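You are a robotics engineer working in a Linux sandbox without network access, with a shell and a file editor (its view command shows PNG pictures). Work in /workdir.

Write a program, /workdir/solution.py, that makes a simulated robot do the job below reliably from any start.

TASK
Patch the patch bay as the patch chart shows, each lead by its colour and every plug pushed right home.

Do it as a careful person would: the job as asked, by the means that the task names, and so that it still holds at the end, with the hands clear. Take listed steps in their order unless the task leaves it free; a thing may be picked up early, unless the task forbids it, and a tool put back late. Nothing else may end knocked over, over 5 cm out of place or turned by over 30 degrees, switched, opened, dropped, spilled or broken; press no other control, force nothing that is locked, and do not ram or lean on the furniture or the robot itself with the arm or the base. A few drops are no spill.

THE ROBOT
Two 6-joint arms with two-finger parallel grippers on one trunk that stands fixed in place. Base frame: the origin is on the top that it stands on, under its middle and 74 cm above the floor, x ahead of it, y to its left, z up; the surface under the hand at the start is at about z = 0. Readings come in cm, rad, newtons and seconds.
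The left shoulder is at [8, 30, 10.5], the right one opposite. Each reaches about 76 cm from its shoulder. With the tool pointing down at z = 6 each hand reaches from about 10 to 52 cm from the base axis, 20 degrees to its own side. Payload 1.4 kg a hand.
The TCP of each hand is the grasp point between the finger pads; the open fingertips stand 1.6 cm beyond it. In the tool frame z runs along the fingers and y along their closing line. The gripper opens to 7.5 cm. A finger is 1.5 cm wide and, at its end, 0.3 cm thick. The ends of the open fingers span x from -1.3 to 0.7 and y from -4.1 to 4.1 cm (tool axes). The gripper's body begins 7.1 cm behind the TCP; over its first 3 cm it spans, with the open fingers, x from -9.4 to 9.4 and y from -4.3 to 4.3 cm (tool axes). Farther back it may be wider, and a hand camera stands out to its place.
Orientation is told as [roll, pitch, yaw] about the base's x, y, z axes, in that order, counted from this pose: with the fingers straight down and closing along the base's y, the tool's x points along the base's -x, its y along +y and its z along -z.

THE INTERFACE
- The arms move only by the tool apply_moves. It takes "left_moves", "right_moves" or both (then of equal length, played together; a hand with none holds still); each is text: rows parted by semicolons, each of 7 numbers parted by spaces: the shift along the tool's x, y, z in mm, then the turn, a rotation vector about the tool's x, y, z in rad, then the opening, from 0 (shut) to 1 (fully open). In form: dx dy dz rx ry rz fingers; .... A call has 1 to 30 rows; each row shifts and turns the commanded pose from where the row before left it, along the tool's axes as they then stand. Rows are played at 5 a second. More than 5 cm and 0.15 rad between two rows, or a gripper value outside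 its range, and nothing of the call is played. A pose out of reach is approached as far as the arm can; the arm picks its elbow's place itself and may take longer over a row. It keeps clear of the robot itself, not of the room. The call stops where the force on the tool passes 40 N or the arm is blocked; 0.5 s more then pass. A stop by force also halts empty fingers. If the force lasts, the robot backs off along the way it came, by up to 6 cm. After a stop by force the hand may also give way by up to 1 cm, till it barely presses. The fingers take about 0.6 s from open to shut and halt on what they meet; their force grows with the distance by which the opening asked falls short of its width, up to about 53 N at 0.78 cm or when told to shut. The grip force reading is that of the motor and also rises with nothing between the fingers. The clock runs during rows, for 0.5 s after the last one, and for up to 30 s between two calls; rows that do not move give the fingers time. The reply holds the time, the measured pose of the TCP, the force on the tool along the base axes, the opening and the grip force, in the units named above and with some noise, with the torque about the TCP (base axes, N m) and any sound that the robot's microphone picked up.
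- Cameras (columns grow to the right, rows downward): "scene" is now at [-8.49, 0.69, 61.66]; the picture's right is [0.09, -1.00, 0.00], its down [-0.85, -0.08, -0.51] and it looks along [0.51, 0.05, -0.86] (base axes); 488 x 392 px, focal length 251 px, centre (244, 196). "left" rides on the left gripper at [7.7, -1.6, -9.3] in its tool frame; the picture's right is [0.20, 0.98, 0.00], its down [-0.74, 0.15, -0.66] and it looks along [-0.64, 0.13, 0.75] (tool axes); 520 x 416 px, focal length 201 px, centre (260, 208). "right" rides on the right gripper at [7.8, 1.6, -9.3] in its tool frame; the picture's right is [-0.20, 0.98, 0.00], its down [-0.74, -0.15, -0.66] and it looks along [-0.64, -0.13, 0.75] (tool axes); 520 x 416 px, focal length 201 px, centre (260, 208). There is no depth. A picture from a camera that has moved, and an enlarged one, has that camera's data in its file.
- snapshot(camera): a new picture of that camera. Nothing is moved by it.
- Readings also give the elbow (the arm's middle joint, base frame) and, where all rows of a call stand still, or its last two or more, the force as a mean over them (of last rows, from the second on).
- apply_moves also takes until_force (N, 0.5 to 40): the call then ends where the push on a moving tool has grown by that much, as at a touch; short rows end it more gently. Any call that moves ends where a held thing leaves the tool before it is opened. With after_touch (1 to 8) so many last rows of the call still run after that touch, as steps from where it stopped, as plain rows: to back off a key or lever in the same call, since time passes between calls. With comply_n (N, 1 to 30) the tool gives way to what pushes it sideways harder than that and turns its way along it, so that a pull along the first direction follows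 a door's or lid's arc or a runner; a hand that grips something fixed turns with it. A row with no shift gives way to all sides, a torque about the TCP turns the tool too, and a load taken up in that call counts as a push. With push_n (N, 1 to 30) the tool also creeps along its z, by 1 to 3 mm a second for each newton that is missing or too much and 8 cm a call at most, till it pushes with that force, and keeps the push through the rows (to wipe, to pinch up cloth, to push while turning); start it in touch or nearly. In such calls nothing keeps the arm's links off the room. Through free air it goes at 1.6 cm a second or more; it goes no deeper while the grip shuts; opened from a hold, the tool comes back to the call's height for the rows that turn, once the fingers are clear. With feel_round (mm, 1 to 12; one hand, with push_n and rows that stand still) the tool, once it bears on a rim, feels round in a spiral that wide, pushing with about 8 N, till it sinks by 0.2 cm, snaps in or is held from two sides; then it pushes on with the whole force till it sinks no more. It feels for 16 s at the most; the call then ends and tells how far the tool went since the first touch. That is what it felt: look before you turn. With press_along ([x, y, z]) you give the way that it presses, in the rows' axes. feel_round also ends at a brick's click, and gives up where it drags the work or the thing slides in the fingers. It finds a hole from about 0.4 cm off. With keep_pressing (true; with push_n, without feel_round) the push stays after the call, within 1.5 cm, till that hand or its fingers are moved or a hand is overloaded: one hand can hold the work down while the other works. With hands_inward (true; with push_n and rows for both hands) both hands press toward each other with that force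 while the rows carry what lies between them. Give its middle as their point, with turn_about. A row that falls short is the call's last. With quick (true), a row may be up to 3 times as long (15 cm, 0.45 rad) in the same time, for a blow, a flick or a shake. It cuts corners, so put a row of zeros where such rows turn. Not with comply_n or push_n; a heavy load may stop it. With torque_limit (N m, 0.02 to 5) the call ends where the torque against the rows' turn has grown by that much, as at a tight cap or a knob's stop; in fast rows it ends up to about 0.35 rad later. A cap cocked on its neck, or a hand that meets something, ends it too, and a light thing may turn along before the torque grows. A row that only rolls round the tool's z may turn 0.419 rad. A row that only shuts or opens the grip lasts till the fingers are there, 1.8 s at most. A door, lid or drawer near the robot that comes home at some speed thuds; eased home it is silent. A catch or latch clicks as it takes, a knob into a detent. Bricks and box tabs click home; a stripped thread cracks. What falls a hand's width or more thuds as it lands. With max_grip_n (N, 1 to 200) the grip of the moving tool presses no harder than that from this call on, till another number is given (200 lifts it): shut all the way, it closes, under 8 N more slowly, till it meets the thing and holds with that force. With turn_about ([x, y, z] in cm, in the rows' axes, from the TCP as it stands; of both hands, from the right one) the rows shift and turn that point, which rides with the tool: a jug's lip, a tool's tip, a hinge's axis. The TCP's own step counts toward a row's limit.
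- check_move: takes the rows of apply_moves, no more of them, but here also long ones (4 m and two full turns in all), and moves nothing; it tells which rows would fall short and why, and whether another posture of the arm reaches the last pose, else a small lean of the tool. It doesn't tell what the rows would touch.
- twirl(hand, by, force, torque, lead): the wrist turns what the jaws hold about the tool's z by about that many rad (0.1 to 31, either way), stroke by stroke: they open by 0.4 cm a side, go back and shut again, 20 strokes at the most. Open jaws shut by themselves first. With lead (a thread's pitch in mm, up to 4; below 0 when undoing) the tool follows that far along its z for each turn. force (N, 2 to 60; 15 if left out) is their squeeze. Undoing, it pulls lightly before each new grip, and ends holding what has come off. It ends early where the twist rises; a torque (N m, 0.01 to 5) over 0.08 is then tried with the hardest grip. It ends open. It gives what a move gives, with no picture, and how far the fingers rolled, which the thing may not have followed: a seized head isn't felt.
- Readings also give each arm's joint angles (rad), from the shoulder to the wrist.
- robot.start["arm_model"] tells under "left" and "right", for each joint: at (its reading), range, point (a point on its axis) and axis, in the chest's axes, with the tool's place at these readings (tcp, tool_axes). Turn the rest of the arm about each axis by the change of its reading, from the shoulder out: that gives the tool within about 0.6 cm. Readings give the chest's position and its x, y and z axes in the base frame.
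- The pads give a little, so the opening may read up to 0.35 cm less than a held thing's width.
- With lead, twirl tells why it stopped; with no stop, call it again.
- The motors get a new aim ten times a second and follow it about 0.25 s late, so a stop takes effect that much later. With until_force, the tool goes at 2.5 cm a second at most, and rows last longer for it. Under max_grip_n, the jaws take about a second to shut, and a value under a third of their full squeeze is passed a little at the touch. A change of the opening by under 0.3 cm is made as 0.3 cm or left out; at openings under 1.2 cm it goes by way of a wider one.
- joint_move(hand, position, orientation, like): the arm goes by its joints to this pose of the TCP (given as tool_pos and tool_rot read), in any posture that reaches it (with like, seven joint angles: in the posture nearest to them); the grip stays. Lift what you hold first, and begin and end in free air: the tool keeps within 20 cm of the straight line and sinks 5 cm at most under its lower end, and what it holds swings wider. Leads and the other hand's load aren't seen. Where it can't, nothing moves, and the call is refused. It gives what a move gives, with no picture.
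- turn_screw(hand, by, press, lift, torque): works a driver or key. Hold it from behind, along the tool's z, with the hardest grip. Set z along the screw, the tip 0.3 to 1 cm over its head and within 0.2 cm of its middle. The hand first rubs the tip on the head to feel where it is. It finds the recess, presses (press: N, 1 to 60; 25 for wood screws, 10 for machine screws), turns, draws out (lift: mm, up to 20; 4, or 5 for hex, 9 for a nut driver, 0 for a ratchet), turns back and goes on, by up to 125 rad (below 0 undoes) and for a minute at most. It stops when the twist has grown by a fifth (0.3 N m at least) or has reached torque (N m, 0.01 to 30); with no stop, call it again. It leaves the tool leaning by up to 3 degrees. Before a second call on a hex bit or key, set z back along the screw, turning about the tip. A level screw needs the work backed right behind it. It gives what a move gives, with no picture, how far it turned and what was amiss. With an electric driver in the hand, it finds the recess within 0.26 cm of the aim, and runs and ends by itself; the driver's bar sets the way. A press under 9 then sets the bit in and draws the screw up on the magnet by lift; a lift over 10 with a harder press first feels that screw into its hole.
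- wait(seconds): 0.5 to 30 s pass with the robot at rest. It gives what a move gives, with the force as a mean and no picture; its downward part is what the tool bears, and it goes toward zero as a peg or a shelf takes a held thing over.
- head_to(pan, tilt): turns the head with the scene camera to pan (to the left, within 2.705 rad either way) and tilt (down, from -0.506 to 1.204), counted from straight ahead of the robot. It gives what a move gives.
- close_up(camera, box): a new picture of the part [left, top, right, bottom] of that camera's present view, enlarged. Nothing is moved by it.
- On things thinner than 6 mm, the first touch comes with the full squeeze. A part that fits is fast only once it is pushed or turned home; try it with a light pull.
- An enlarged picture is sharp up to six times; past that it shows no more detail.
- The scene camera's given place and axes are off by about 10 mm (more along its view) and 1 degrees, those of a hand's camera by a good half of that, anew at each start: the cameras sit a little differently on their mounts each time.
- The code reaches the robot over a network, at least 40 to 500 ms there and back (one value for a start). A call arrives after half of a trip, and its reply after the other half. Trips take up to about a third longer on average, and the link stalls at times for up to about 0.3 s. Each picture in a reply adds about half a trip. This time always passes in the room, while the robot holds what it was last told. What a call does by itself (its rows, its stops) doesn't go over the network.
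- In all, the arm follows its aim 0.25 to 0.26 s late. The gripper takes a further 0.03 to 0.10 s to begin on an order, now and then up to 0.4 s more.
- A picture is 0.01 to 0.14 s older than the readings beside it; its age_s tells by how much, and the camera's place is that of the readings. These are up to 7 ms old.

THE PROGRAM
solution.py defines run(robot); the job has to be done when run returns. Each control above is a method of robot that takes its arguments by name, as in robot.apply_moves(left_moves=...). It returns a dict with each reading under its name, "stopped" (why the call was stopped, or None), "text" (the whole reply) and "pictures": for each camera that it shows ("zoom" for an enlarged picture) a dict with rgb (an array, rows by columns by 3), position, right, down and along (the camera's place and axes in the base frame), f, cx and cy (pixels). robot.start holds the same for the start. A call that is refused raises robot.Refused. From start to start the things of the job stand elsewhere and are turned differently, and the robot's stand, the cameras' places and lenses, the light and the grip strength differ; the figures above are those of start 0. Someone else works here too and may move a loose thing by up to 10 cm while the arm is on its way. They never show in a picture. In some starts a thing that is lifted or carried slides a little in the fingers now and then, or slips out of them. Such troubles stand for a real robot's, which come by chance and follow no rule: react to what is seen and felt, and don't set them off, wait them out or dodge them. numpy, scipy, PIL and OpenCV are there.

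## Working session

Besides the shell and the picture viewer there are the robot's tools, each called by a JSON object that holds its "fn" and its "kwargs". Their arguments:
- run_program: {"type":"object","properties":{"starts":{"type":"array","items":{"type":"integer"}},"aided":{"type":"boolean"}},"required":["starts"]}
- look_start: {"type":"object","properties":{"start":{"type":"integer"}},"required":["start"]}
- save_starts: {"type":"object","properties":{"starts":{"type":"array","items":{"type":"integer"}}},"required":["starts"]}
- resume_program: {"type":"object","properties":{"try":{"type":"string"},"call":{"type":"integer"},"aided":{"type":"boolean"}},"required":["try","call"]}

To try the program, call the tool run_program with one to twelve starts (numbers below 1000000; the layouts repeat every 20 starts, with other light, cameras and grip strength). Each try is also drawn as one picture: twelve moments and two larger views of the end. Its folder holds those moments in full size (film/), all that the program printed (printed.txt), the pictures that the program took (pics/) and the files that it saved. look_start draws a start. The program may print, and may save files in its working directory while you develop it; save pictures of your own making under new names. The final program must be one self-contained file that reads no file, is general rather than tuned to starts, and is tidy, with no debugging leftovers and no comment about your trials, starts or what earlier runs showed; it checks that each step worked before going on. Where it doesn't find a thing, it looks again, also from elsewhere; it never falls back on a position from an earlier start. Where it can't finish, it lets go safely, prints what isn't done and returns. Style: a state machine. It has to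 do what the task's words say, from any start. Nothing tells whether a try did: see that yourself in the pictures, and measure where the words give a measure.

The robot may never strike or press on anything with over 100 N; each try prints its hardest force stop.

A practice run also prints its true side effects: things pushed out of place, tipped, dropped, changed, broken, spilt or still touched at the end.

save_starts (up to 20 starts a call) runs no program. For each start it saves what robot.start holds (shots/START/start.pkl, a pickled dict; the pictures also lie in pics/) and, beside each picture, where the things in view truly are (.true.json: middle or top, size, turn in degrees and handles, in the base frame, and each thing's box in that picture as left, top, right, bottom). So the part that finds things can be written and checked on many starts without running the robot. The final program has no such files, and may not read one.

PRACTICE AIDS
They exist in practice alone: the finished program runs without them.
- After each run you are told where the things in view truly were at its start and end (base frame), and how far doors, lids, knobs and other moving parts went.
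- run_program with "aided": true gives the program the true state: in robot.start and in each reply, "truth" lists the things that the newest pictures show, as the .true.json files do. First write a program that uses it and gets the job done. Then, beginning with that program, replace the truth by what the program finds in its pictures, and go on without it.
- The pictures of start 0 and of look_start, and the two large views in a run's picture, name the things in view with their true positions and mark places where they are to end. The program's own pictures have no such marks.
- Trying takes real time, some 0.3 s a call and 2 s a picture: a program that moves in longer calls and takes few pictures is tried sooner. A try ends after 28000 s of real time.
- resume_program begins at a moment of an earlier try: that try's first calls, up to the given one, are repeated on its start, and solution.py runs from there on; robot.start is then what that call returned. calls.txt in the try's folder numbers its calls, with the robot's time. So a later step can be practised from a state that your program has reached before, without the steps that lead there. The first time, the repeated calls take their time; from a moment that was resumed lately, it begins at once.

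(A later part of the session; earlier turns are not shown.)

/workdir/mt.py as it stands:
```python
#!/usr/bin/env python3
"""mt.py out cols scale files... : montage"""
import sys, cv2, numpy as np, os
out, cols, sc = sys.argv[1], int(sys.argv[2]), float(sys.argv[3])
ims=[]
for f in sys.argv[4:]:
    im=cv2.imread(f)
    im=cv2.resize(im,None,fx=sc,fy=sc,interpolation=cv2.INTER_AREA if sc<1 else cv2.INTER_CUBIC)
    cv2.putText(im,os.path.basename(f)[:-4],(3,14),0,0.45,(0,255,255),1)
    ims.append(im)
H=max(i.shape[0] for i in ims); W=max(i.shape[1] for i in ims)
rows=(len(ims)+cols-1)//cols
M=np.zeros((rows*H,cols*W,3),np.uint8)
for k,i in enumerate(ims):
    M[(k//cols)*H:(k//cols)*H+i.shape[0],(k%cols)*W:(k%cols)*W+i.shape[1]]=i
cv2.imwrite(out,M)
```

```bash
cd /workdir && cat src/g_plan.py
```

```text
# ---------------------------------------------------------------- planning

PIN_GAP, BARREL_GAP, TIGHT_GAP, LOOKING_GAP, WIDE_GAP, LETTING_GAP = 2.2, 2.8, 2.0, 3.5, 6.0, 2.5
PIN_GRIP = TIP - 0.45                  # where along a plug the TCP stands to take its pin
HOLD = np.array([0.2, 0.0, 0.7])       # the barrel's middle in the hand that plugs it in
HOLD_ANGLE = 30                        # between that hand's fingers and the plug, in degrees
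CABLE = 32.0                           # how far a plug has to go to draw all of its lead along
HELD = Plug(HOLD, np.array([np.sin(np.radians(HOLD_ANGLE)), 0, np.cos(np.radians(HOLD_ANGLE))]), 1.0)
BOARD_HALF = 19.5                      # half the width of the chart's board
TETHER = 21.0                          # how far a plug can be taken from its lead's other one
TAUT = 27.0                            # how far it can be before the lead is strained
HANG_Z = 33.0                          # the height from which a lead hangs free
DRAG = 28.0                            # how far its upper plug is then taken aside on the way down
SPAN = 18.0                            # how far behind that the lower one comes to lie
ARCH = 10.0                            # how high over the panel a patched lead stands
WHIMS = 5000                           # the most choices that one decision has
# Balls that the robot keeps its hands out of: the arms' feet and the mast.
TRUNK = np.array([(2.9, y, 3.7, 9.8) for y in (30, -30)] + [(0, 0, z, 4.5) for z in range(4, 45, 4)])
Grasp = namedtuple('Grasp', 'cost side pose gap')
Meeting = namedtuple('Meeting', 'give yaw')


@functools.lru_cache(maxsize=None)
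def finger_balls(gap):
    """Balls (x, y, z, radius) that fill the two fingers, in the tool's axes."""
    balls = []
    for depth in (0.2, 1.0, 2.0, 3.2, 4.5, 6.0, 7.5):
        radius = min(0.15 + 0.12 * depth, 1.0)
        for x in np.linspace(radius - 0.5 - 0.87 * depth, 0.7 - radius, 2 + int(0.6 * depth)):
            balls += [(x, y * (gap / 2 + radius), FINGER_END - depth, radius) for y in (-1, 1)]
    return np.array(balls)


@functools.lru_cache(maxsize=None)
def body_balls(side):
    """The same for the gripper's rail, its motor and its camera."""
    rail = [(x, y, -8.4, 1.3) for x in (-8.1, -5, -2, 1) for y in (-4.3, -1.5, 1.5, 4.3)]
    return np.array(rail + [(-4.4, 0, -12.5, 4.0), (5, -side, -11.5, 1.2), (8.6, -1.7 * side, -10.3, 2.4)])


def plug_balls(plug):
    places = [(TIP - 0.3, PIN_RADIUS), (3.0, PIN_RADIUS), (2.0, PIN_RADIUS)]
    places += [(along, BARREL_RADIUS) for along in (1.0, 0.0, -1.0)]
    return np.array([(*(plug.centre + along * plug.axis), radius) for along, radius in places])


def moved_balls(balls, pose):
    return np.column_stack([pose.p + balls[:, :3] @ pose.R.T, balls[:, 3]])


def lowest(balls):
    return (balls[:, 2] - balls[:, 3]).min()


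def apart(balls, others):
    return (np.linalg.norm(balls[:, None, :3] - others[:, :3], axis=-1) - balls[:, 3:] - others[:, 3]).min()


def rod(a, b):
    return np.column_stack([np.linspace(a, b, 10), np.full(10, 4.0)])


class Figure:
    """Balls that fill an arm whose tool is at a pose."""

    def __init__(self, side, pose, gap, held=None):
        joints = links(side, joints_for(side, pose))[0]
        ends, shoulder = finger_balls(round(gap, 1)), SHOULDER * [1, side, 1]
        self.ends = moved_balls(ends if held is None else np.vstack([ends, plug_balls(held)]), pose)
        self.body = np.vstack([moved_balls(body_balls(side), pose), np.column_stack([joints, (6.0, 4.8, 3.5, 3.0)])])
        self.upper_arm = rod(shoulder + SHOULDER_OFFSET * unit((joints[1] - shoulder) * [1, 1, 0]), joints[0])
        self.whole = np.vstack([self.ends, self.body, self.upper_arm, rod(*joints[:2])])
        # The robot guards its own limbs against a coarser shape of the hand.
        self.guard = moved_balls(np.array([(7.8, -2.1 * side, -11.2, 2.3), (-3.0, 0, -5.3, 7.4)]), pose)

    def apart(self, other):
        return apart(self.whole, other.whole) - 2.0


class Room:
    """What the hands have to keep clear of."""

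    def __init__(self, arms):
        self.arms = arms
        self.bay = self.board = Pose(np.array([200.0, 0, 0]), np.eye(3))
        self.edges = []        # of the table, where the walls are
        self.seated = {}       # colour by jack, as (row, column)
        self.loose = []        # (colour, plug)
        self.whims = np.zeros(WHIMS)

    def vary(self, setbacks):
        """Draws small costs for the choices to come, so that what has failed isn't repeated exactly."""
        self.whims = np.random.default_rng(int(2 * setbacks)).normal(0, min(0.2 * setbacks, 0.45), WHIMS)

    def mouth(self, jack):
        return self.bay.p + self.bay.R @ JACKS[jack]

    def from_bay(self, points):
        beyond = np.abs((points - self.bay.p) @ self.bay.R)[..., :2] - BAY_HALF
        beyond = np.concatenate([beyond, points[..., 2:] - PANEL_Z - 0.1], axis=-1)
        return np.linalg.norm(np.maximum(beyond, 0), axis=-1) + np.minimum(beyond.max(axis=-1), 0)

    def catch(self, plug):
        """Where a lead that runs straight back from this plug meets the bay, and how far it is under it."""
        line = plug.centre * [1, 1, 0] - np.arange(2, 17.5, 0.5)[:, None] * heading(bearing(plug.axis))
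        distances = self.from_bay(line + UP)
        return line[np.argmax(distances <= max(distances.min(), 0))], 0.5 * np.sum(distances < 0.5)

    def space(self, balls):
        """The least distance of these balls from the bay, its plugs, the chart's board and the walls."""
        points = balls[:, :3]
        distances = [self.from_bay(points)] + [np.sign(a) * (a + b * points[:, 0] - points[:, 1]) for a, b in self.edges]
        behind, along, _ = ((points - self.board.p) @ self.board.R).T
        distances.append(np.maximum(-behind, np.abs(along) - BOARD_HALF))
        for jack in self.seated:
            away = points - self.mouth(jack)
            away[:, 2] -= np.clip(away[:, 2], 0, 3.2)
            distances.append(np.linalg.norm(away, axis=1) - BARREL_RADIUS)
        return (np.min(distances, axis=0) - balls[:, 3]).min()

    def clearance(self, side, pose, gap, held=None, floor=-9.0, alone=False):
        """How near the arm comes to anything; fingers and a held plug may go down to `floor`.

        `alone` leaves out the other arm, which will be elsewhere by then.
        """
        arm = Figure(side, pose, gap, held)
        return min(apart(arm.guard, np.vstack([arm.upper_arm, TRUNK])), self.space(arm.ends), lowest(arm.ends) - floor,
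                   self.space(arm.body) - 0.4, lowest(arm.body) - 2.0,
                   np.inf if alone else arm.apart(self.figure(-side)))

    def in_arches(self, side, pose):
        """How deep a hand is in the space over the bay that the patched leads arch through."""
        balls = moved_balls(np.vstack([finger_balls(LETTING_GAP), body_balls(side)]), pose)
        return max((balls[:, 3] - self.from_bay(balls[:, :3] - ARCH * UP)).max(), 0) if self.seated else 0

    def figure(self, side):
        arm = self.arms[side]
        return Figure(side, arm.pose, arm.gap, arm.load)

    def awkwardness(self, spots, others):
        """A cost for plugs to lie at these spots: near the bay, a shoulder or other plugs, or far out."""
        costs = np.maximum(7 - self.from_bay(spots), 0) + 0.2 * np.maximum(np.abs(spots[:, 1]) - 18, 0)
        costs += np.maximum(21 - np.hypot(spots[:, 0] - SHOULDER[0], np.abs(spots[:, 1]) - SHOULDER[1]), 0)
        for other in others:
            costs += np.maximum(6 - np.linalg.norm(spots - other.centre - other.axis, axis=1), 0)
        return costs

    def others(self, plug):
        """The loose plugs but that one."""
        return [other for _, other in self.loose if np.linalg.norm(other.centre - plug.centre) > 1.2]

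    def crowding(self, pose, gap, others):
        """How near the fingers come to other plugs."""
        return min((apart(moved_balls(finger_balls(round(gap, 1)), pose), plug_balls(other)) for other in others), default=np.inf)


def arc(side, a, b, step=3.0):
    """Poses from a, which is left out, to b, along which all joints turn evenly."""
    qa, qb = joints_for(side, a), joints_for(side, b)
    count = int(np.ceil(max(np.abs(qb - qa).max() / 0.11, np.linalg.norm(b.p - a.p) / step,
                            np.linalg.norm(rotvec(a.R.T @ b.R)) / 0.11, 1)))
    return [links(side, qa + k / count * (qb - qa))[1] for k in range(1, count)] + [b]


def sweep(side, a, b, step=3.0):
    """Poses along the line from a to b that turn the tool the way its joints can go."""
    curved = arc(side, a, b, step)
    straight = [eased(side, Pose(a.p + k / len(curved) * (b.p - a.p), pose.R)) for k, pose in enumerate(curved[:-1], 1)]
    return [pose if leeway(joints_for(side, pose)) > 0 else other for pose, other in zip(straight, curved)] + [b]


def ways_between(side, start, goal):
    """Ways that go up, across and down, from the lowest up; then ones that swing wide, in ever larger detours."""
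    for crossing, level in itertools.product((sweep, arc), (0, 7, 9, 11, 13, 15.5, 18, 21, 25)):
        if not 0 < level < min(start.p[2], goal.p[2]):
            up, down = (eased(side, shifted(pose, UP * (level - pose.p[2]))) if level > pose.p[2] else pose
                        for pose in (start, goal))
            yield sweep(side, start, up) * (up is not start), crossing(side, up, down), sweep(side, down, goal) * (down is not goal)
    middle, random = (joints_for(side, start) + joints_for(side, goal)) / 2, np.random.default_rng(0)
    for spread in np.linspace(0.1, 0.6, 80):
        via = pose_at(side, middle + spread * random.normal(size=6))
        if leeway(joints_for(side, via)) > 0.04:
            yield [], arc(side, start, via) + arc(side, via, goal), []


def routes(room, arm, start, goal, alone=False):
    """Ways to a pose: the clear ones, then the nearly clear ones. An empty hand also shuns the patched leads."""
    def clearance(pose):
        return room.clearance(arm.side, pose, max(arm.gap, arm.opening * STROKE), arm.load, 1.0, alone)

    def brushing(poses):
        return max(room.in_arches(arm.side, pose) for pose in poses) if arm.load is None else 0

    wanted, allowed, tight = min(1.5, clearance(start) - 0.2, clearance(goal) - 0.2), brushing([start, goal]) + 1, []
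    for up, across, down in ways_between(arm.side, start, goal):
        poses = up + across + down
        least, excess = min(clearance(pose) for pose in poses), max(brushing(poses) - allowed, 0)
        if least >= wanted and clearance(across[len(across) // 2]) >= min(1.5, wanted + 1) and not excess:
            yield poses
        elif least > min(wanted - 0.8, 0.3):
            tight.append((0.02 * len(poses) + 0.2 * excess - min(least, 1.5), poses))
    yield from (poses for _, poses in sorted(tight, key=lambda way: way[0]))


def route(room, arm, start, goal, alone=False, allowed=lambda way: True):
    """The first of those ways that is allowed."""
    ways = []
    for way in itertools.islice(routes(room, arm, start, goal, alone), 12):
        if allowed(way):
            return way
        ways.append(way)
    if not ways:
        raise Setback(f'there is no clear way for the {arm.hand} arm')
    return ways[0]


def in_step(ways):
    """Ways for both hands, one of them held back so that they stay apart and don't strain the lead between them."""
    ways = {arm: [arm.pose, *poses] for arm, poses in ways.items()}
    figures = [[Figure(arm.side, pose, 1.3, arm.load) for pose in poses] for arm, poses in ways.items()]
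    rears = [[rear(placed(arm.load, pose)) for pose in poses] for arm, poses in ways.items()]
    counts = np.array([len(poses) for poses in ways.values()])

    def beats(delay):
        delays = np.maximum([delay, -delay], 0)
        return np.clip(np.arange(1, (counts + delays).max())[:, None] - delays, 0, counts - 1)

    def merit(delay):
        return min(min(figures[0][i].apart(figures[1][j]), TAUT - np.linalg.norm(rears[0][i] - rears[1][j]), 3)
                   for i, j in beats(delay)) - 0.02 * abs(delay)

    best = beats(max(range(1 - counts[0], counts[1]), key=merit))
    return {arm: [poses[k] for k in order] for (arm, poses), order in zip(ways.items(), best.T)}


def parked(side):
    """Where an arm is out of the scene camera's way. Its elbow then stands out behind, so it mustn't swing."""
    return Pose(np.array([26.0, 30.0 * side, 32.0]), tool_axes(0, 65))


def ready(side):
    """Where an arm goes into and out of its parked pose."""
    return Pose(np.array([29.0, 28.0 * side, 20.0]), tool_axes(0, 20))


def across_plug(plug, along, ahead, pitch, roll):
    """The tool's pose with the fingertips just past a lying plug's axis, `along` cm from the barrel's middle.

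    The camera is on the pin's side if `ahead` is 1, and on the cable's side if it is -1.
    """
    x = ahead * plug.axis
    z = unit(x * x[2] - UP)
    axes = turn(np.radians(roll) * x) @ np.column_stack([x, np.cross(z, x), z]) @ turn([0, -np.radians(pitch), 0])
    pose = Pose(plug.centre + along * plug.axis - 0.9 * axes[:, 2], axes)
    return shifted(pose, UP * max(-0.1 - lowest(moved_balls(finger_balls(0.6), pose)), 0))


def best_grasp(room, plug, sides, by_pin, least=0.2):
    """The best way to take a lying plug by its pin, or else by its barrel; None if there is none."""
    if by_pin:
        ways = itertools.product([PIN_GAP], [PIN_GRIP], [1], (0, 6, -6, -12), (0, 10, -10, 20, -20))
    else:
        ways = itertools.product((BARREL_GAP, TIGHT_GAP), [0.3], (1, -1), range(-30, 31, 15), (0, 17, -17))
    others, found = room.others(plug), []
    for whim, (gap, *way) in zip(room.whims, ways):
        pose = across_plug(plug, *way)
        above = shifted(pose, -2.5 * pose.R[:, 2])
        for side in sides:
            free = min(leeway(joints_for(side, pose)), leeway(joints_for(side, above)))
            if free < 0.04:
                continue
            clear = min(room.clearance(side, pose, gap), room.clearance(side, above, gap) + 0.4, room.crowding(pose, gap, others) + 0.5)
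            # The fingertips may graze the bay's wall to get in behind a barrel.
            if not by_pin and room.from_bay(pose.p) < 3:
                clear += 0.8
            if clear > least:
                cost = (0.03 * (abs(way[2]) + abs(way[3])) + 0.4 * (gap == TIGHT_GAP) - 4 * min(free, 0.25)
                        - 1.5 * min(clear, 1.6) + 0.02 * flat_distance(pose.p, SHOULDER * [1, side, 1]) + 0.5 * whim)
                found.append(Grasp(cost, side, pose, gap))
    return min(found, key=lambda grasp: grasp.cost, default=None)


def way_out(room, side, start, held, catch):
    """Poses that draw all of a lead out from where it is caught under the bay.

    The pull is steep: that takes the bay's weight off the cable, where a flat one would drag the bay along.
    """
    plug, best = placed(held, start), (-np.inf, [start])
    for whim, (swing, rise) in zip(room.whims, itertools.product(range(-75, 76, 15), (0.8, 1.2, 1.8, 2.6))):
        way = heading(bearing(plug.axis) + swing)
        outward = room.from_bay(catch + 5 * way + UP) - room.from_bay(catch + UP)
        path, end = [start], catch + (CABLE + 4) * unit(way + rise * UP)
        for pose in steps(start, shifted(start, end - plug.centre), 1.8, 1):
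            pose = eased(side, Pose(pose.p, about_z(np.clip(swing, -5 * len(path), 5 * len(path))) @ start.R))
            if (leeway(joints_for(side, pose)) < 0.04 or pose.p[0] < 8
                    or room.clearance(side, pose, 1.3, held) < min(0.4 * len(path), 1.5)):
                break
            path.append(pose)
        merit = np.linalg.norm(path[-1].p - catch) - 0.02 * abs(swing) - abs(rise - 1.5) + 0.8 * outward + 3 * whim
        best = max(best, (merit, path), key=lambda item: item[0])
    return best[1]


def resting_pose(room, side, pose, held, pickers, anchor, reach):
    """Where a hand can lay its plug down so that one of the pickers can take its pin; None if nowhere."""
    now = placed(held, pose)
    others = room.others(now)
    spots = np.mgrid[16:42:2.0, -36:37:2.0, 0.7:1].reshape(3, -1).T
    costs = 0.1 * np.linalg.norm(spots - now.centre, axis=1) + room.awkwardness(spots, others) + room.whims[:len(spots)]
    costs += 0.8 * np.maximum(np.linalg.norm((spots - anchor)[:, :2], axis=1) - reach, 0)
    turns = sorted(range(-170, 180, 20), key=abs)
    ways = sorted((cost + 0.008 * abs(a), k, a) for k, cost in enumerate(costs) if cost < costs.min() + 6 for a in turns)
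    slope = np.degrees(np.arctan2(held.axis[2], abs(held.axis[0]))) * np.sign(held.axis[0])
    for _, k, angle in ways[:3000]:
        lying = Plug(spots[k], heading(bearing(now.axis) + angle), 1.0)
        pick = across_plug(lying, PIN_GRIP, 1, 0, 0)
        if not any(leeway(joints_for(s, pick)) > 0.2 and room.clearance(s, pick, PIN_GAP, alone=True) > 3 for s in pickers):
            continue
        for pitch in sorted(range(-30, 31, 10), key=lambda a: abs(a + slope))[:3]:
            axes = tool_axes(bearing(-np.sign(held.axis[0]) * lying.axis), pitch)
            lay = Pose(lying.centre - axes @ held.centre, axes)
            lay = shifted(lay, UP * (0.25 - lowest(moved_balls(np.vstack([finger_balls(1.3), plug_balls(held)]), lay))))
            if (min(leeway(joints_for(side, shifted(lay, UP * z))) for z in (0, 2.5)) > 0.06
                    and room.clearance(side, lay, BARREL_GAP, held) > 1 and room.crowding(lay, BARREL_GAP, others) > 0.5):
                return lay
    return None


def barrel_hold(plug, yaw, angle=HOLD_ANGLE):
    """The pose in which a hand that comes along a bearing holds an upright plug for plugging it in."""
    level = unit(heading(yaw) - plug.axis * (heading(yaw) @ plug.axis))
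    cos, sin = np.cos(np.radians(angle)), np.sin(np.radians(angle))
    x, z = sin * plug.axis - cos * level, cos * plug.axis + sin * level
    axes = np.column_stack([x, np.cross(z, x), z])
    return Pose(plug.centre - axes @ HOLD, axes)


def stand_off(hold, distance):
    """A pose from which the open fingers come sideways onto an upright barrel."""
    return shifted(hold, distance * hold.R @ unit([0.77, 0, -0.64]))


def backed_off(pose):
    return shifted(pose, pose.R @ [1.0, 0, -7.0])


def meeting(room, side, held, end, tethered):
    """Where a hand that holds a pin offers the plug, and along which bearing the other hand comes.

    The cable, whose other plug is at `end`, should neither be slack enough to loop round nor lean toward the taker.
    """
    lean = np.degrees(np.arctan2(held.axis[2], held.axis[0]))
    places = itertools.product(range(14, 31, 2), range(-15, 16, 3), (12, 13.5, 15, 17, 19), (0, -12, 12), (85, 70, 55))
    ways = []
    for whim, (x, y, z, swing, across) in zip(room.whims, places):
        place, yaw = np.array([x, y, z], float), swing + across * side
        distance = flat_distance(place, end)
        cost = (0.3 * z + 0.06 * abs(x - 21) + 0.04 * abs(swing) + 0.015 * (85 - across) + whim
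                + 1.8 * max(0.42 - heading(yaw) @ heading(bearing(end - place)), 0))
        if tethered:
            cost += 0.5 * max(distance - TETHER + 3, 0) + 0.1 * max(TETHER - 6 - distance, 0) + 0.02 * abs(y)
        else:
            cost += 0.15 * max(SPAN - distance, 0) + 0.03 * abs(y - 6 * side) + 0.2 * max(9 - room.from_bay(place * [1, 1, 0]), 0)
        ways.append((cost, place, swing, yaw))
    for _, place, swing, yaw in sorted(ways, key=lambda way: way[0]):
        give = Pose(place, tool_axes(swing - 90 * side, 75 - lean))
        hold = barrel_hold(placed(held, give), yaw)
        poses = [(side, give), (side, backed_off(give)), (-side, hold), (-side, stand_off(hold, 5))]
        if all(leeway(joints_for(s, pose)) > 0.15 and room.clearance(s, pose, LOOKING_GAP, alone=True) > 1.8 for s, pose in poses):
            return Meeting(give, yaw)
    raise Setback('there is no room to hand the plug over')


def laying_stops(room, arm, spot, away, pickers):
    """Poses in which a hand hangs its lead `away` from a spot, has let it down, and has dragged it there; and their cost."""
    def fits(pose, least=1.8):
        return leeway(joints_for(arm.side, pose)) > 0.05 * least and room.clearance(arm.side, pose, 1.3, arm.load) > least

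    def poses(place, yaws, pitches):
        turns = (tool_axes(-arm.side * yaw, pitch) for pitch in pitches for yaw in yaws)
        return filter(fits, (Pose(place - axes @ HOLD, axes) for axes in turns))

    def cost(end):
        """A cable that leans toward its loose plug lets that lie flat; but the other hand needs room there."""
        figure = Figure(arm.side, end, 1.3, arm.load)
        return placed(arm.load, end).axis @ away + 0.4 * max(2.5 - min(figure.apart(picker) for picker in pickers), 0)

    for hang in itertools.islice(poses(spot * [1, 1, 0] + DRAG * away + HANG_Z * UP, (70, 85, 55), (50, 60)), 1):
        lows = list(poses(spot + 0.45 * DRAG * away, (30, 55, 80), (15, 30)))
        for end in sorted(poses(spot, (15, 40, 65, 90), (0, 15, 30, 45)), key=cost)[:2] if lows else ():
            low = min(lows, key=lambda pose: sum(np.sum(rotvec(pose.R.T @ other.R) ** 2) for other in (hang, end)))
            if all(fits(pose, 0.8) for a, b in ((arm.pose, hang), (hang, low), (low, end)) for pose in sweep(arm.side, a, b)[::-2]):
                return cost(end), (hang, low, end)
    return np.inf, None


def drawing_way(room, arm, others):
    """Where a hand goes to lay its lead out for the other hand, and how the loose plug will then lie."""
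    side, grid = arm.side, np.mgrid[12:33:2.0, -27:28:3.0, 45:136:15].reshape(3, -1).T
    spots, aways = grid * [1, 1, 0] + BARREL_RADIUS * UP, heading(-side * grid[:, 2])
    hoisted = np.linspace(arm.pose.p * [1, 1, 0] + UP, spots + DRAG * aways, 8)
    track = np.vstack([hoisted[2:], np.linspace(hoisted[-1], spots, 12)])
    # The lead has come from the front, and still hangs a little to that side.
    ends = [spots + (SPAN + more) * aways + [1.5, 0, 0] for more in (0, -3, 3)]
    costs = (0.25 * sum(room.awkwardness(places, others) for places in ends) + 0.12 * np.maximum(12 - room.from_bay(ends[0]), 0)
             + 0.5 * np.maximum(4.5 - room.from_bay(track).min(axis=0), 0) + 0.01 * np.abs(grid[:, 2] - 90)
             + 0.03 * np.linalg.norm(hoisted[-1] - hoisted[0], axis=1) + room.whims[:len(spots)])
    best = (np.inf,)
    for k in np.argsort(costs)[:400]:
        if costs[k] > best[0]:
            break
        plugs = [Plug(places[k], about_z(swing) @ aways[k], 0.0) for places, swing in zip(ends, (0, 25, -25))]
        picks = [across_plug(plug, PIN_GRIP, 1, 0, 0) for plug in plugs]
        costs[k] += sum(leeway(joints_for(-side, pick)) < 0.05 or room.clearance(-side, pick, PIN_GAP, alone=True) < 1 for pick in picks)
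        if costs[k] < best[0]:
            cost, stops = laying_stops(room, arm, spots[k] + 6.4 * UP, aways[k], [Figure(-side, pick, PIN_GAP) for pick in picks])
            best = min(best, (costs[k] + cost, stops, plugs[0]), key=lambda way: way[0])
    if best[0] == np.inf:
        raise Setback('there is no room to lay the lead out')
    return best[1:]


def waiting_pose(room, arm, poses):
    """Where a hand waits with a lead's second pin while the other takes the first plug to these poses."""
    other = room.arms[-arm.side]
    figures = [Figure(other.side, pose, LETTING_GAP, other.load) for pose in poses]
    rears = np.array([rear(placed(other.load, pose)) for pose in poses])
    ways = [(0.0, arm.pose)]
    for angle, distance, z, pitch in itertools.product(range(75, 181, 15), range(14, 31, 2), (12, 15, 18), (0, 25, 50)):
        place = rears[-1] * [1, 1, 0] + distance * heading(arm.side * angle) + z * UP
        ways.append((0.015 * abs(angle - 120) + 0.01 * abs(pitch - 25) + 0.1 * abs(z - 13),
                     Pose(place, tool_axes(arm.side * (angle - 180), pitch))))
    spans = [np.linalg.norm(rear(placed(arm.load, pose)) - rears, axis=1).max() for _, pose in ways]
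    for k in np.argsort([cost + 0.25 * abs(span - TETHER + 2) for (cost, _), span in zip(ways, spans)]):
        pose = ways[k][1]
        if (spans[k] < TETHER + 2 and leeway(joints_for(arm.side, pose)) > 0.1
                and room.clearance(arm.side, pose, PIN_GAP, arm.load, 6.0, alone=True) > 2
                and all(figure.apart(Figure(arm.side, pose, PIN_GAP, arm.load)) > 3 for figure in figures)):
            return pose
    raise Setback('there is no room for both hands')


def over_jack(panel, jack, held, yaw, height):
    """The tool's pose that has the held plug square to the panel, its tip at a height over a jack."""
    level = unit(UP - held.axis * held.axis[2])
    across = heading(yaw) @ panel.R.T
    axes = (np.column_stack([-panel.R[:, 2], across, np.cross(across, panel.R[:, 2])])
            @ np.array([held.axis, level, np.cross(held.axis, level)]))
    return Pose(panel.p + panel.R @ (JACKS[jack] + height * UP) - axes @ (held.centre + TIP * held.axis), axes)


def plugging_way(room, arm, jack, held=HELD):
    """How well a hand reaches and sees a jack, and the bearing, counted on the bay, along which it does."""
    mouth = room.mouth(jack)
    empty = np.array([room.mouth(other) for other in np.ndindex(2, 6) if other not in room.seated])

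    def merit(yaw):
        home, over, high = (over_jack(room.bay, jack, held, yaw, height) for height in (-PIN_LENGTH, 0.7, 4.0))
        free = min(leeway(joints_for(arm.side, pose)) for pose in (home, high))
        view = arm.lens.placed(over)
        sight = np.linspace(mouth, view.eye, 12)[2:8]
        unhidden = min((flat_distance(point, room.mouth(other)) for point in sight for other in room.seated), default=2.0)
        return (10 * min(free, 0.35) - 10 * (free < 0.04) + 2 * min(room.clearance(arm.side, home, LETTING_GAP, alone=True), 1.2)
                + 0.25 * min(view.shows(empty, 20).sum(), 7) + 1.5 * min(unhidden, 1.6) - 0.01 * abs(yaw + 15 * arm.side)
                + 0.7 * room.whims[yaw])

    return max((merit(yaw), yaw) for yaw in range(-55, 56, 5))
```

```bash
cd /workdir && cat src/f_arm.py src/x_debug.py
```

```text
# ---------------------------------------------------------------- the arms

FINGERS_DOWN = np.diag([-1.0, 1.0, -1.0])
SHOULDER, SHOULDER_OFFSET = np.array([6.0, 30.0, 10.5]), 2.0
UPPER_ARM, FOREARM, FOREARM_BEND = 26.4, np.hypot(24.5, 6.0), np.arctan2(6.0, 24.5)
WRIST, WRIST_MOTOR = 7.4, 6.8
TCP_FROM_WRIST = np.array([4.395, 0.0, 16.63])
LOWEST = np.array([-2.583, -1.536, 0.035, -1.536, 0.035, -2.059])
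HIGHEST = np.array([3.019, 2.059, 3.054, 1.536, 3.107, 2.059])
SLACK = np.array([4.5, 13, 10, 8, 8, 8]) / 1000        # how far friction keeps a joint behind its aim, rad
STIFFNESS = np.array([80, 80, 80, 10, 10, 10])         # N m / rad
STROKE, FINGER_END = 7.5, 1.6


class Setback(Exception):
    """A step didn't work."""


class BadHold(Setback):
    """It can't work with the plug held as it is."""


def tool_axes(yaw, pitch):
    """Fingers that point along a bearing, `pitch` degrees up from straight down."""
    return about_z(yaw) @ turn([0, -np.radians(pitch), 0]) @ FINGERS_DOWN


def shifted(pose, shift):
    return Pose(pose.p + shift, pose.R)


def placed(plug, pose):
    """A plug that is told in a pose's axes, in the base frame."""
    return Plug(pose.p + pose.R @ plug.centre, pose.R @ plug.axis, plug.score)


def within(plug, pose):
    return Plug((plug.centre - pose.p) @ pose.R, plug.axis @ pose.R, plug.score)


def between(a, b, share):
    return Pose(a.p + share * (b.p - a.p), a.R @ turn(share * rotvec(a.R.T @ b.R)))


def steps(a, b, length, angle):
    """Poses from a, which is left out, to b, no farther apart than given."""
    count = int(np.ceil(max(np.linalg.norm(b.p - a.p) / length, np.linalg.norm(rotvec(a.R.T @ b.R)) / angle, 1)))
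    return [between(a, b, k / count) for k in range(1, count + 1)]


def joints_for(side, pose):
    """Joint angles for a pose of the left (1) or right (-1) tool; those of the stretched arm if it is too far."""
    x, z = pose.R[:, 0], pose.R[:, 2]
    wrist = pose.p - pose.R @ TCP_FROM_WRIST - SHOULDER * [1, side, 1]
    azimuth = np.arctan2(wrist[1], wrist[0])
    out = np.array([np.cos(azimuth), np.sin(azimuth), 0])
    dip = np.arctan2(-z[2], z @ out)
    r, h = wrist @ out - SHOULDER_OFFSET - WRIST * np.cos(dip), wrist[2] + WRIST * np.sin(dip)
    span = np.hypot(r, h)
    rise = np.arctan2(h, r) + np.arccos(min((span ** 2 + UPPER_ARM ** 2 - FOREARM ** 2) / (2 * span * UPPER_ARM), 1))
    fore = FOREARM_BEND - np.arctan2(h - UPPER_ARM * np.sin(rise), r - UPPER_ARM * np.cos(rise))
    under = -np.sin(dip) * out - np.cos(dip) * UP
    roll = np.arctan2(-pose.R[:, 1] @ under, x @ under)
    swing = np.arcsin(np.clip(z[1] * out[0] - z[0] * out[1], -1, 1))
    return np.array([-side * azimuth, np.pi / 2 - rise, fore + rise, dip - fore, np.pi / 2 + side * swing, -side * roll])


def leeway(q):
    """How far the joints stay from their ends and the elbow from being stretched, in rad."""
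    return min((q - LOWEST).min(), (HIGHEST - q).min(), q[2] - FOREARM_BEND - 0.3)


def links(side, q):
    """The places of the elbow, the forearm's end, the wrist and its motor, and the tool's pose, at these joint angles."""
    out = np.array([np.cos(q[0]), -side * np.sin(q[0]), 0])

    def ray(rise):
        return np.cos(rise) * out + np.sin(rise) * UP

    fore = q[1] + q[2] - np.pi / 2
    dip, swing, roll = fore + q[3], side * (q[4] - np.pi / 2), -side * q[5]
    elbow = SHOULDER * [1, side, 1] + SHOULDER_OFFSET * out + UPPER_ARM * ray(np.pi / 2 - q[1])
    end = elbow + FOREARM * ray(FOREARM_BEND - fore)
    wrist = end + WRIST * ray(-dip)
    z = np.cos(swing) * ray(-dip) + np.sin(swing) * np.array([-out[1], out[0], 0])
    under = ray(-dip - np.pi / 2)
    x = np.cos(roll) * under + np.sin(roll) * np.cross(z, under)
    axes = np.column_stack([x, np.cross(z, x), z])
    return (elbow, end, wrist, wrist - WRIST_MOTOR * under), Pose(wrist + axes @ TCP_FROM_WRIST, axes)


def pose_at(side, q):
    return links(side, np.clip(q, LOWEST + 0.005, HIGHEST - 0.005))[1]


def eased(side, pose):
    """The pose, leaned toward or away from the shoulder as little as it takes to be within reach."""
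    level = unit(np.cross(UP, pose.p - SHOULDER * [1, side, 1]))
    leaned = (Pose(pose.p, turn(np.radians(a) * level) @ pose.R) for a in sorted(range(-45, 46, 3), key=abs))
    return next((other for other in leaned if leeway(joints_for(side, other)) > 0.04), pose)


class Link:
    """The robot, its latest readings and the moves of one arm or both."""

    def __init__(self, robot):
        self.robot, self.readings = robot, robot.start
        self.snapped = False   # whether a snap has been heard since this was last cleared

    def play(self, moves, free=True):
        """Sends each arm through its aims, one a row. Unless the way should be free, a stop by force just ends it."""
        moves = {arm: [aim for a, b in zip([arm.aim, *aims], aims) for aim in steps(a, b, 4.8, 0.145)]
                 for arm, aims in moves.items()}
        count = max(len(aims) for aims in moves.values())
        for first in range(0, count, 30):
            parts = {arm: (aims + aims[-1:] * count)[first:min(first + 30, count)] for arm, aims in moves.items()}
            self.readings = self.robot.apply_moves(**{arm.key: arm.rows(aims) for arm, aims in parts.items()})
            self.snapped |= 'snap' in self.readings['text']
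            stop = self.readings['stopped'] or 'out of reach' * ('out of reach' in self.readings['text'])
            for arm, aims in parts.items():
                arm.aim = aims[-1]
                note_move(arm, self.readings)  #DBG
                if stop:
                    arm.aim = arm.pose
            if 'force' in stop and not free:
                return
            if stop:
                raise Setback(f'a move was cut short: {stop}')

    def follow(self, ways, free=True, push=None):
        """Takes each arm's tool through its poses. `push` is a force for it to bear on what it meets."""
        self.play({arm: arm.aims(poses, push) for arm, poses in ways.items()}, free)
        for arm in ways if free else ():
            q = joints_for(arm.side, arm.pose)
            lag = np.clip(joints_for(arm.side, arm.aim) - q, -1.3 * SLACK, 1.3 * SLACK)
            arm.aim = links(arm.side, q + lag)[1]

    def picture(self, camera, box=None):
        if box is None:
            return self.robot.snapshot(camera=camera)['pictures'][camera]
        return self.robot.close_up(camera=camera, box=box)['pictures']['zoom']


def zoom_box(view, pixels, margin):
    """A box of the picture's shape that holds these pixels, or as many of them as the picture does."""
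    low = np.clip(np.min(pixels, axis=0) - margin, 0, view.size)
    high = np.clip(np.max(pixels, axis=0) + margin, 0, view.size)
    half = view.size / 2 * np.clip(np.max((high - low) / view.size), 1 / 6, 1)
    middle = np.clip((low + high) / 2, half, view.size - half)
    return [int(x) for x in (*(middle - half), *(middle + half))]


class Arm:
    """One arm with its camera. Aims lead the wanted poses by the joints' friction and give."""

    def __init__(self, link, hand):
        self.link, self.hand, self.key, self.side = link, hand, f'{hand}_moves', 1 if hand == 'left' else -1
        self.aim, self.opening = self.pose, 1.0
        self.load = None       # the plug in the fingers, in the tool's axes
        picture = link.readings['pictures'][hand]
        self.tone = white_balance(picture)
        self.lens = View(picture).within(self.pose)
        self.mount = np.zeros(3)

    @property
    def pose(self):
        position, angles = (self.link.readings[f'{self.hand}_tool_{key}'] for key in ('pos', 'rot'))
        return Pose(np.array(position), Rotation.from_euler('xyz', angles).as_matrix() @ FINGERS_DOWN)

    @property
    def gap(self):
        return self.link.readings[f'{self.hand}_finger_gap']

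    def look(self, points=None, margin=0.0):
        """A view in the tool's axes; enlarged around these points of it, with a margin in cm, if any."""
        box = None
        if points is not None:
            points = np.atleast_2d(points) - self.mount
            scale = self.lens.f / np.linalg.norm(points[0] - self.lens.eye)
            box = zoom_box(self.lens, self.lens.project(points), margin * scale)
        view = View(self.link.picture(self.hand, box), self.tone)
        view.eye, view.axes = self.lens.eye + self.mount, self.lens.axes
        return view

    def rows(self, aims):
        """The text that takes the commanded pose through these aims."""
        rows = ([*10 * (b.p - a.p) @ a.R, *rotvec(a.R.T @ b.R), self.opening] for a, b in zip([self.aim, *aims], aims))
        return ';'.join(' '.join(f'{x:.5f}' for x in row) for row in rows)

    def reaches(self, poses):
        """Whether the robot lets the tool go through these poses."""
        some = poses[::-1][::-(-len(poses) // 30)][::-1]
        return 'every row is in reach' in self.link.robot.check_move(**{self.key: self.rows(some)})['text']

    def aims(self, poses, push):
        """What to ask of the arm for the tool to go through these poses."""
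        path = np.array([joints_for(self.side, pose) for pose in (self.pose, *poses)])
        aims = []
        for k in range(1, len(path)):
            lead = SLACK * np.tanh((path[min(k + 2, len(path) - 1)] - path[max(k - 3, 0)]) / 0.002)
            if push is not None:
                lead = self.give(path[k], push)
            aims.append(pose_at(self.side, path[k] + lead))
        return aims + aims[-1:]

    def follow(self, poses, free=True, push=None):
        self.link.follow({self: poses}, free, push)

    def give(self, q, force):
        """How far each joint gives way under a force at the TCP."""
        here = links(self.side, q)[1].p
        levers = np.array([links(self.side, q + step)[1].p - here for step in 1e-5 * np.eye(6)]) / 1e-3
        return levers @ force / STIFFNESS

    def glide(self, pose, step=1.5, free=True):
        """A straight move at `step` cm a row."""
        self.follow(steps(self.pose, pose, step, 0.06 * step), free=free)

    def swing_to(self, pose):
        """Goes to a pose in any posture that reaches it."""
        angles = Rotation.from_matrix(pose.R @ FINGERS_DOWN).as_euler('xyz')
        self.link.readings = self.link.robot.joint_move(hand=self.hand, position=list(pose.p), orientation=list(angles))
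        self.aim = self.pose

    def relax(self):
        """Takes off any push."""
        self.link.play({self: steps(self.aim, self.pose, 2.0, 0.08)}, free=False)

    def grip(self, gap):
        self.opening = min(gap / STROKE, 1.0)
        self.link.play({self: [self.aim] * 2}, free=False)




import os, pickle
np.set_printoptions(precision=2, suppress=True, linewidth=250)
_LOG = None
_N = [0]
def _fmt(x):
    if isinstance(x, (float, np.floating)): return '%.2f' % x
    if isinstance(x, (tuple, list)): return '(' + ' '.join(_fmt(y) for y in x) + ')'
    return str(x)
def note(*a):
    global _LOG
    if _LOG is None: _LOG = open('log.txt', 'w')
    _LOG.write(' '.join(_fmt(x) for x in a) + '\n'); _LOG.flush()
def note_move(arm, r):
    ex = [l[:160] for l in r['text'].split('\n') if not l.startswith(('clock', 'left_', 'right_', 'chest', 'head', 'left joints', 'right joints'))]
    note('  mv', '%.1f' % r['clock'], arm.hand[0], arm.pose.p, 'lag', arm.aim.p - arm.pose.p, 'F', np.round(r[arm.hand + '_force']).astype(int), 'gap', arm.gap, *ex)
def mark(view, tag, plugs=(), panel=None, mouth=None, points=(), whole=False, **extra):
    im = np.clip(view.rgb[:, :, ::-1] * 1.35, 0, 255).astype(np.uint8).copy(); col = (255, 255, 0)
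    ip = lambda p: tuple(int(np.clip(round(x * 16), -1e6, 1e6)) for x in p)
    for p in plugs:
        for pr in (BARREL, PIN):
            c, _ = outline(view, pr, p.centre, p.axis); cv2.polylines(im, [np.round(c * 16).astype(np.int32)], True, col, 1, cv2.LINE_AA, 4)
    if panel is not None:
        for j in JACKS.reshape(-1, 3):
            c = view.project(panel.p + (j + 0.33 * heading(np.arange(0, 360, 30))) @ panel.R.T)
            cv2.polylines(im, [np.round(np.clip(c, -9999, 9999) * 16).astype(np.int32)], True, (255, 0, 255), 1, cv2.LINE_AA, 4)
    for p in points: cv2.circle(im, ip(p), 40, col, 1, cv2.LINE_AA, 4)
    _N[0] += 1
    plain = lambda x: [plain(y) for y in x] if isinstance(x, (list, tuple)) else x
    pickle.dump(dict(rgb=view.rgb.astype(np.uint8), position=view.eye, right=view.axes[0], down=view.axes[1], along=view.axes[2], f=view.f, cx=view.middle[0] + 0.5, cy=view.middle[1] + 0.5,
                     tone=log_colours(view.rgb[:9, :9])[2, 2] - view.logs[2, 2], plugs=plain(plugs), panel=plain(panel), **{k: plain(v) for k, v in extra.items()}), open('m%03d_%s.pkl' % (_N[0], tag), 'wb'))
    cv2.imwrite('m%03d_%s.jpg' % (_N[0], tag), im, [cv2.IMWRITE_JPEG_QUALITY, 88]); note('  pic', _N[0], tag)
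```

```bash
cd /workdir && ls -t v/*.py | head -12 && cat v/dev.py && ls runs | tail -12 && ls runs/038_start72 | head -20 && cat ed.py sm.py
```

```text
v/t30.py
v/t37.py
v/t36.py
v/t35.py
v/t34.py
v/t33.py
v/t32.py
v/t31.py
v/mock.py
v/hang.py
v/t27.py
v/t29.py
import glob,json,sys,time,pickle,os
for f in sorted(glob.glob('/workdir/src/[a-y]_*.py')): exec(compile(open(f).read(),f,'exec'))
np.set_printoptions(precision=2,suppress=True,linewidth=200)
def load(path):
    path=path[:-4] if path.endswith('.png') else path
    d=json.load(open(path+'.json')); d['rgb']=cv2.imread(path+'.png')[:,:,::-1].copy(); return d
def bgr(v,g=1.0): return np.clip(v.rgb[:,:,::-1]*g,0,255).astype(np.uint8).copy()
def ip(p): return tuple(int(round(x*16)) for x in p)
def draw(im,v,p,col=(255,255,0),txt=True):
    for pr in (BARREL,PIN):
        c,_=outline(v,pr,p.centre,p.axis); cv2.polylines(im,[np.round(c*16).astype(np.int32)],True,col,1,cv2.LINE_AA,4)
    if txt: cv2.putText(im,'%.2f'%p.score,tuple(int(x) for x in v.project(p.centre)+8),0,0.4,col,1)
def mont(ims,cols,out='/workdir/v/a.png',sc=1):
    H=max(i.shape[0] for i in ims); W=max(i.shape[1] for i in ims); rows=-(-len(ims)//cols); M=np.zeros((rows*H,cols*W,3),np.uint8)
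    for k,i in enumerate(ims): M[k//cols*H:k//cols*H+i.shape[0],k%cols*W:k%cols*W+i.shape[1]]=i if i.ndim==3 else i[...,None]
    cv2.imwrite(out,cv2.resize(M,None,fx=sc,fy=sc,interpolation=cv2.INTER_AREA))
def marked(path):
    d=pickle.load(open(glob.glob(path+'*.pkl')[0],'rb')); v=View(d,d['tone'])
    d['plugs']=[Plug(*p) for p in d['plugs']]; d['panel']=d['panel'] and Pose(*d['panel'])
    return v,d
036_start52
036_start55
036_start61
036_start69
037_start50
037_start51
037_start53
037_start56
038_start64
038_start70
038_start72
038_start75
calls.txt
film
film.png
log.txt
m001_fingers.jpg
m001_fingers.pkl
m002_fingers.jpg
m002_fingers.pkl
m003_bay.jpg
m003_bay.pkl
m004_survey.jpg
m004_survey.pkl
m005_survey.jpg
m005_survey.pkl
m006_hover.jpg
m006_hover.pkl
m007_lying.jpg
m007_lying.pkl
m008_offer.jpg
m008_offer.pkl
def sub(f,*pairs):
    p='/workdir/src/'+f; s=open(p).read()
    for a,b in zip(pairs[::2],pairs[1::2]):
        assert s.count(a)==1,(f,s.count(a),a[:70])
        s=s.replace(a,b)
    open(p,'w').write(s)
def block(f,start,end,new):
    p='/workdir/src/'+f; s=open(p).read(); assert s.count(start)==1,(f,start,s.count(start))
    i=s.index(start); j=len(s) if end is None else s.index(end,i+1)
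    open(p,'w').write(s[:i]+new+s[j:])
#!/usr/bin/env python3
"""one-line-per-pick summary of logs"""
import sys,glob,re
for d in sorted(glob.glob('/workdir/runs/%s_start*'%sys.argv[1])):
    try: L=open(d+'/log.txt').read().split('\n')
    except Exception: print(d,'no log'); continue
    print('##',d.split('/')[-1]); cur=''; pic=0; ok=0
    for l in L:
        w=l.split()
        if l.startswith('  pic'): pic=int(w[1])
        elif l.startswith('====='):
            if w[1]=='APPROACH':
                if cur: print(cur)
                cur=' t%.0f #%d %s'%(float(w[-1]),pic+1,w[2])
            elif w[1] in('FREE','SHIFT','OFFER','TAKE','ENTER','PRESS','REGRIP','REVISIT','SEARCH','DRAW','PULL','AIM'): cur+=' '+w[1][:2]+w[1][2]*(w[1][0]=='R')
            if w[1]=='ENTER': cur=cur[:-3]+'%s%s#%d EN'%(w[3][1:],w[4][:-1],pic+1)
        elif l.startswith('SETBACK'): cur+=' !!#%d '%pic+l[8:100]
        elif l.startswith('free'): cur+='(%s)'%w[-1]
        elif l.startswith('press'): cur+=' %s%s:%s'%(w[1],'s'*('snap' in l),w[-1])
        elif l.startswith('released'): cur+=' OK '+w[1]; ok+=1
        elif l.startswith('jack') and cur.rstrip('.').endswith('EN'): cur+='.'
        elif l.startswith('NOTE'): cur+=' <'+l[5:]+'>'
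    print(cur); print(' seated',ok)
```

```bash
cd /workdir && grep -h -A1 "^search" runs/038_start72/log.txt | head -80; grep -l print_ v/*.py
```

```text
search 3 20.20 13.50 [ 1.31  1.14 -0.24] [0.19 0.61 3.33]
  pic 19 panel
--
search 3 17.80 12.80 [-0.35  0.09 -0.04] [ 0.13  0.29 -0.27]
  pic 33 panel
--
search 3 13.60 9.90 [ 1.29 -0.74 -0.7 ] [-3.42  1.87  3.  ]
  pic 56 panel
--
search 3 13.40 11.20 [-0.1  -0.56 -0.17] [-2.98  1.58  0.07]
  pic 78 panel
--
search 3 8.30 8.00 [ 1.58  1.46 -0.18] [0.36 0.24 3.07]
search 13 8.30 8.00 [ 1.58  1.46 -0.18] [0.36 0.24 3.07]
  pic 107 nopanel
--
search 3 8.50 8.00 [ 1.64  1.63 -0.05] [0.24 0.15 2.9 ]
search 13 8.50 8.00 [ 1.64  1.63 -0.05] [0.24 0.15 2.9 ]
  pic 109 nopanel
--
search 3 8.50 6.60 [ 1.57  1.49 -0.25] [0.34 0.41 3.48]
  pic 111 panel
--
search 3 10.30 8.90 [-0.77 -0.56 -0.23] [ 0.29  0.97 -0.19]
  pic 128 panel
--
search 3 5.70 5.60 [ 0.12 -0.7  -1.35] [-2.26  2.54  3.21]
search 13 5.70 5.60 [ 0.12 -0.7  -1.35] [-2.26  2.56  3.21]
  pic 169 nopanel
--
search 3 5.90 4.70 [ 0.85 -4.52 -1.27] [-2.37  2.05  3.36]
  pic 171 panel
--
search 3 6.80 6.00 [-0.77  3.87  0.09] [ 0.3   0.83 -0.31]
  pic 173 panel
--
search 3 6.40 4.70 [ 0.27 -0.41 -1.01] [-2.98  1.83  0.27]
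  pic 187 panel
--
search 3 5.50 5.20 [ 1.31 -0.79 -0.37] [-3.07  1.89  3.01]
search 13 5.50 5.20 [ 1.31 -0.79 -0.37] [-3.07  1.89  3.01]
  pic 212 nopanel
--
search 3 5.10 5.00 [ 1.28 -0.7  -0.39] [-3.28  1.03  2.76]
search 13 5.10 5.00 [ 1.28 -0.7  -0.39] [-3.25  1.07  2.79]
  pic 214 nopanel
--
search 3 6.00 5.80 [ 1.54 -0.94 -0.12] [-3.03  1.96  2.73]
search 13 6.00 5.80 [ 1.54 -0.94 -0.12] [-3.03  1.96  2.73]
  pic 216 nopanel
--
search 3 4.60 4.30 [ 1.25 -0.59 -0.53] [-3.44  0.61  2.54]
search 13 4.60 4.30 [ 1.26 -0.59 -0.54] [-3.39  0.6   2.6 ]
  pic 218 nopanel
--
search 3 4.30 3.90 [ 0.95  3.11 -0.57] [-2.75  1.34  3.3 ]
search 13 4.30 3.90 [ 0.95  3.11 -0.57] [-2.75  1.34  3.3 ]
  pic 220 nopanel
--
search 3 3.70 3.70 [ 1.28 -0.66 -0.45] [-3.12  1.33  2.96]
search 13 3.70 3.70 [ 1.28 -0.66 -0.45] [-3.12  1.33  2.96]
  pic 222 nopanel
--
search 3 5.20 5.00 [ 1.54 -0.9  -0.16] [-2.83  1.91  2.84]
search 13 5.20 5.00 [ 1.54 -0.9  -0.16] [-2.82  1.92  2.85]
  pic 224 nopanel
--
search 3 4.50 3.70 [ 1.23 -0.62 -0.52] [-3.4   0.58  2.48]
search 13 4.50 3.70 [ 1.23 -0.62 -0.52] [-3.4   0.58  2.48]
  pic 226 nopanel
--
search 3 6.40 5.40 [ 1.45 -0.77 -0.38] [-2.86  1.95  2.84]
  pic 228 panel
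--
search 3 6.20 5.80 [-0.14 -0.51 -0.08] [-3.78  1.88 -0.11]
search 13 6.20 5.80 [-0.14 -0.51 -0.08] [-3.78  1.88 -0.11]
  pic 240 nopanel
--
search 3 5.00 4.90 [-0.22 -0.28 -0.28] [-2.23  1.2  -0.07]
search 13 5.00 4.90 [-0.22 -0.28 -0.28] [-2.23  1.2  -0.07]
v/mock.py
```

```bash
cd /workdir && cat v/t37.py; rm -f v/a.png; python mt.py v/a.png 3 1.0 runs/038_start72/m107*.jpg runs/038_start72/m171*.jpg runs/038_start72/m214*.jpg runs/038_start72/m220*.jpg runs/038_start72/m240*.jpg runs/038_start64/m271*.jpg
```

```text
# replays Held.measure on the saved held pictures
exec(open('/workdir/v/dev.py').read())
import re
mark=lambda *a,**k:None
OUT=[]; IMS=[]; SHOW=[('72',12),('72',153),('72',168),('55',52),('55',128),('49',12),('49',18),('69',153)]
note=lambda *a:OUT.append(a)
def ang(p): return np.degrees(np.arctan2(p.axis[0],p.axis[2]))
class A:
    gap=1.25
    def look(s,*a): return s.v
for d in sys.argv[1:]:
    L=open('runs/%s/log.txt'%d).read().split('\n'); H=None; arm=A(); n=0
    for i,l in enumerate(L):
        if l.startswith('offer '): x=[float(x) for x in re.findall(r'-?\d+\.\d*',l)]; seen=Plug(np.array(x[:3])*[1,0,1],unit(np.array(x[3:])*[1,0,1]),0.8); H=None; n=0
        if l.startswith('  pic') and l.endswith('held') and n<6:
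            arm.v,x=marked('runs/%s/m%03d'%(d,int(l.split()[1]))); old=x['plugs'][0]; n+=1
            if H is None: H=Held(arm,x['colour'],seen)
            t=time.time(); H.measure(); p=H.plug; dt=(old.centre+TIP*old.axis)-H.tip; s=unit(H.tip-arm.v.eye)
            if (d[-2:],int(l.split()[1])) in SHOW: im=bgr(arm.v,1.4); draw(im,arm.v,old,(0,0,255),False); draw(im,arm.v,p); IMS.append(im)
            if 0: print(d,l.split()[1],x['colour'][0],'old %.0f %.2f'%(ang(old),old.score),'new %.0f %.1f %.2f'%(ang(p),np.degrees(p.axis[1]),p.score),'n',len(H.views),'dtip',dt,H.seen and OUT[-1][-1],'%.1f'%(time.time()-t),'!!'*int(np.linalg.norm(dt)>0.25))
mont(IMS,4,sc=0.9)
```

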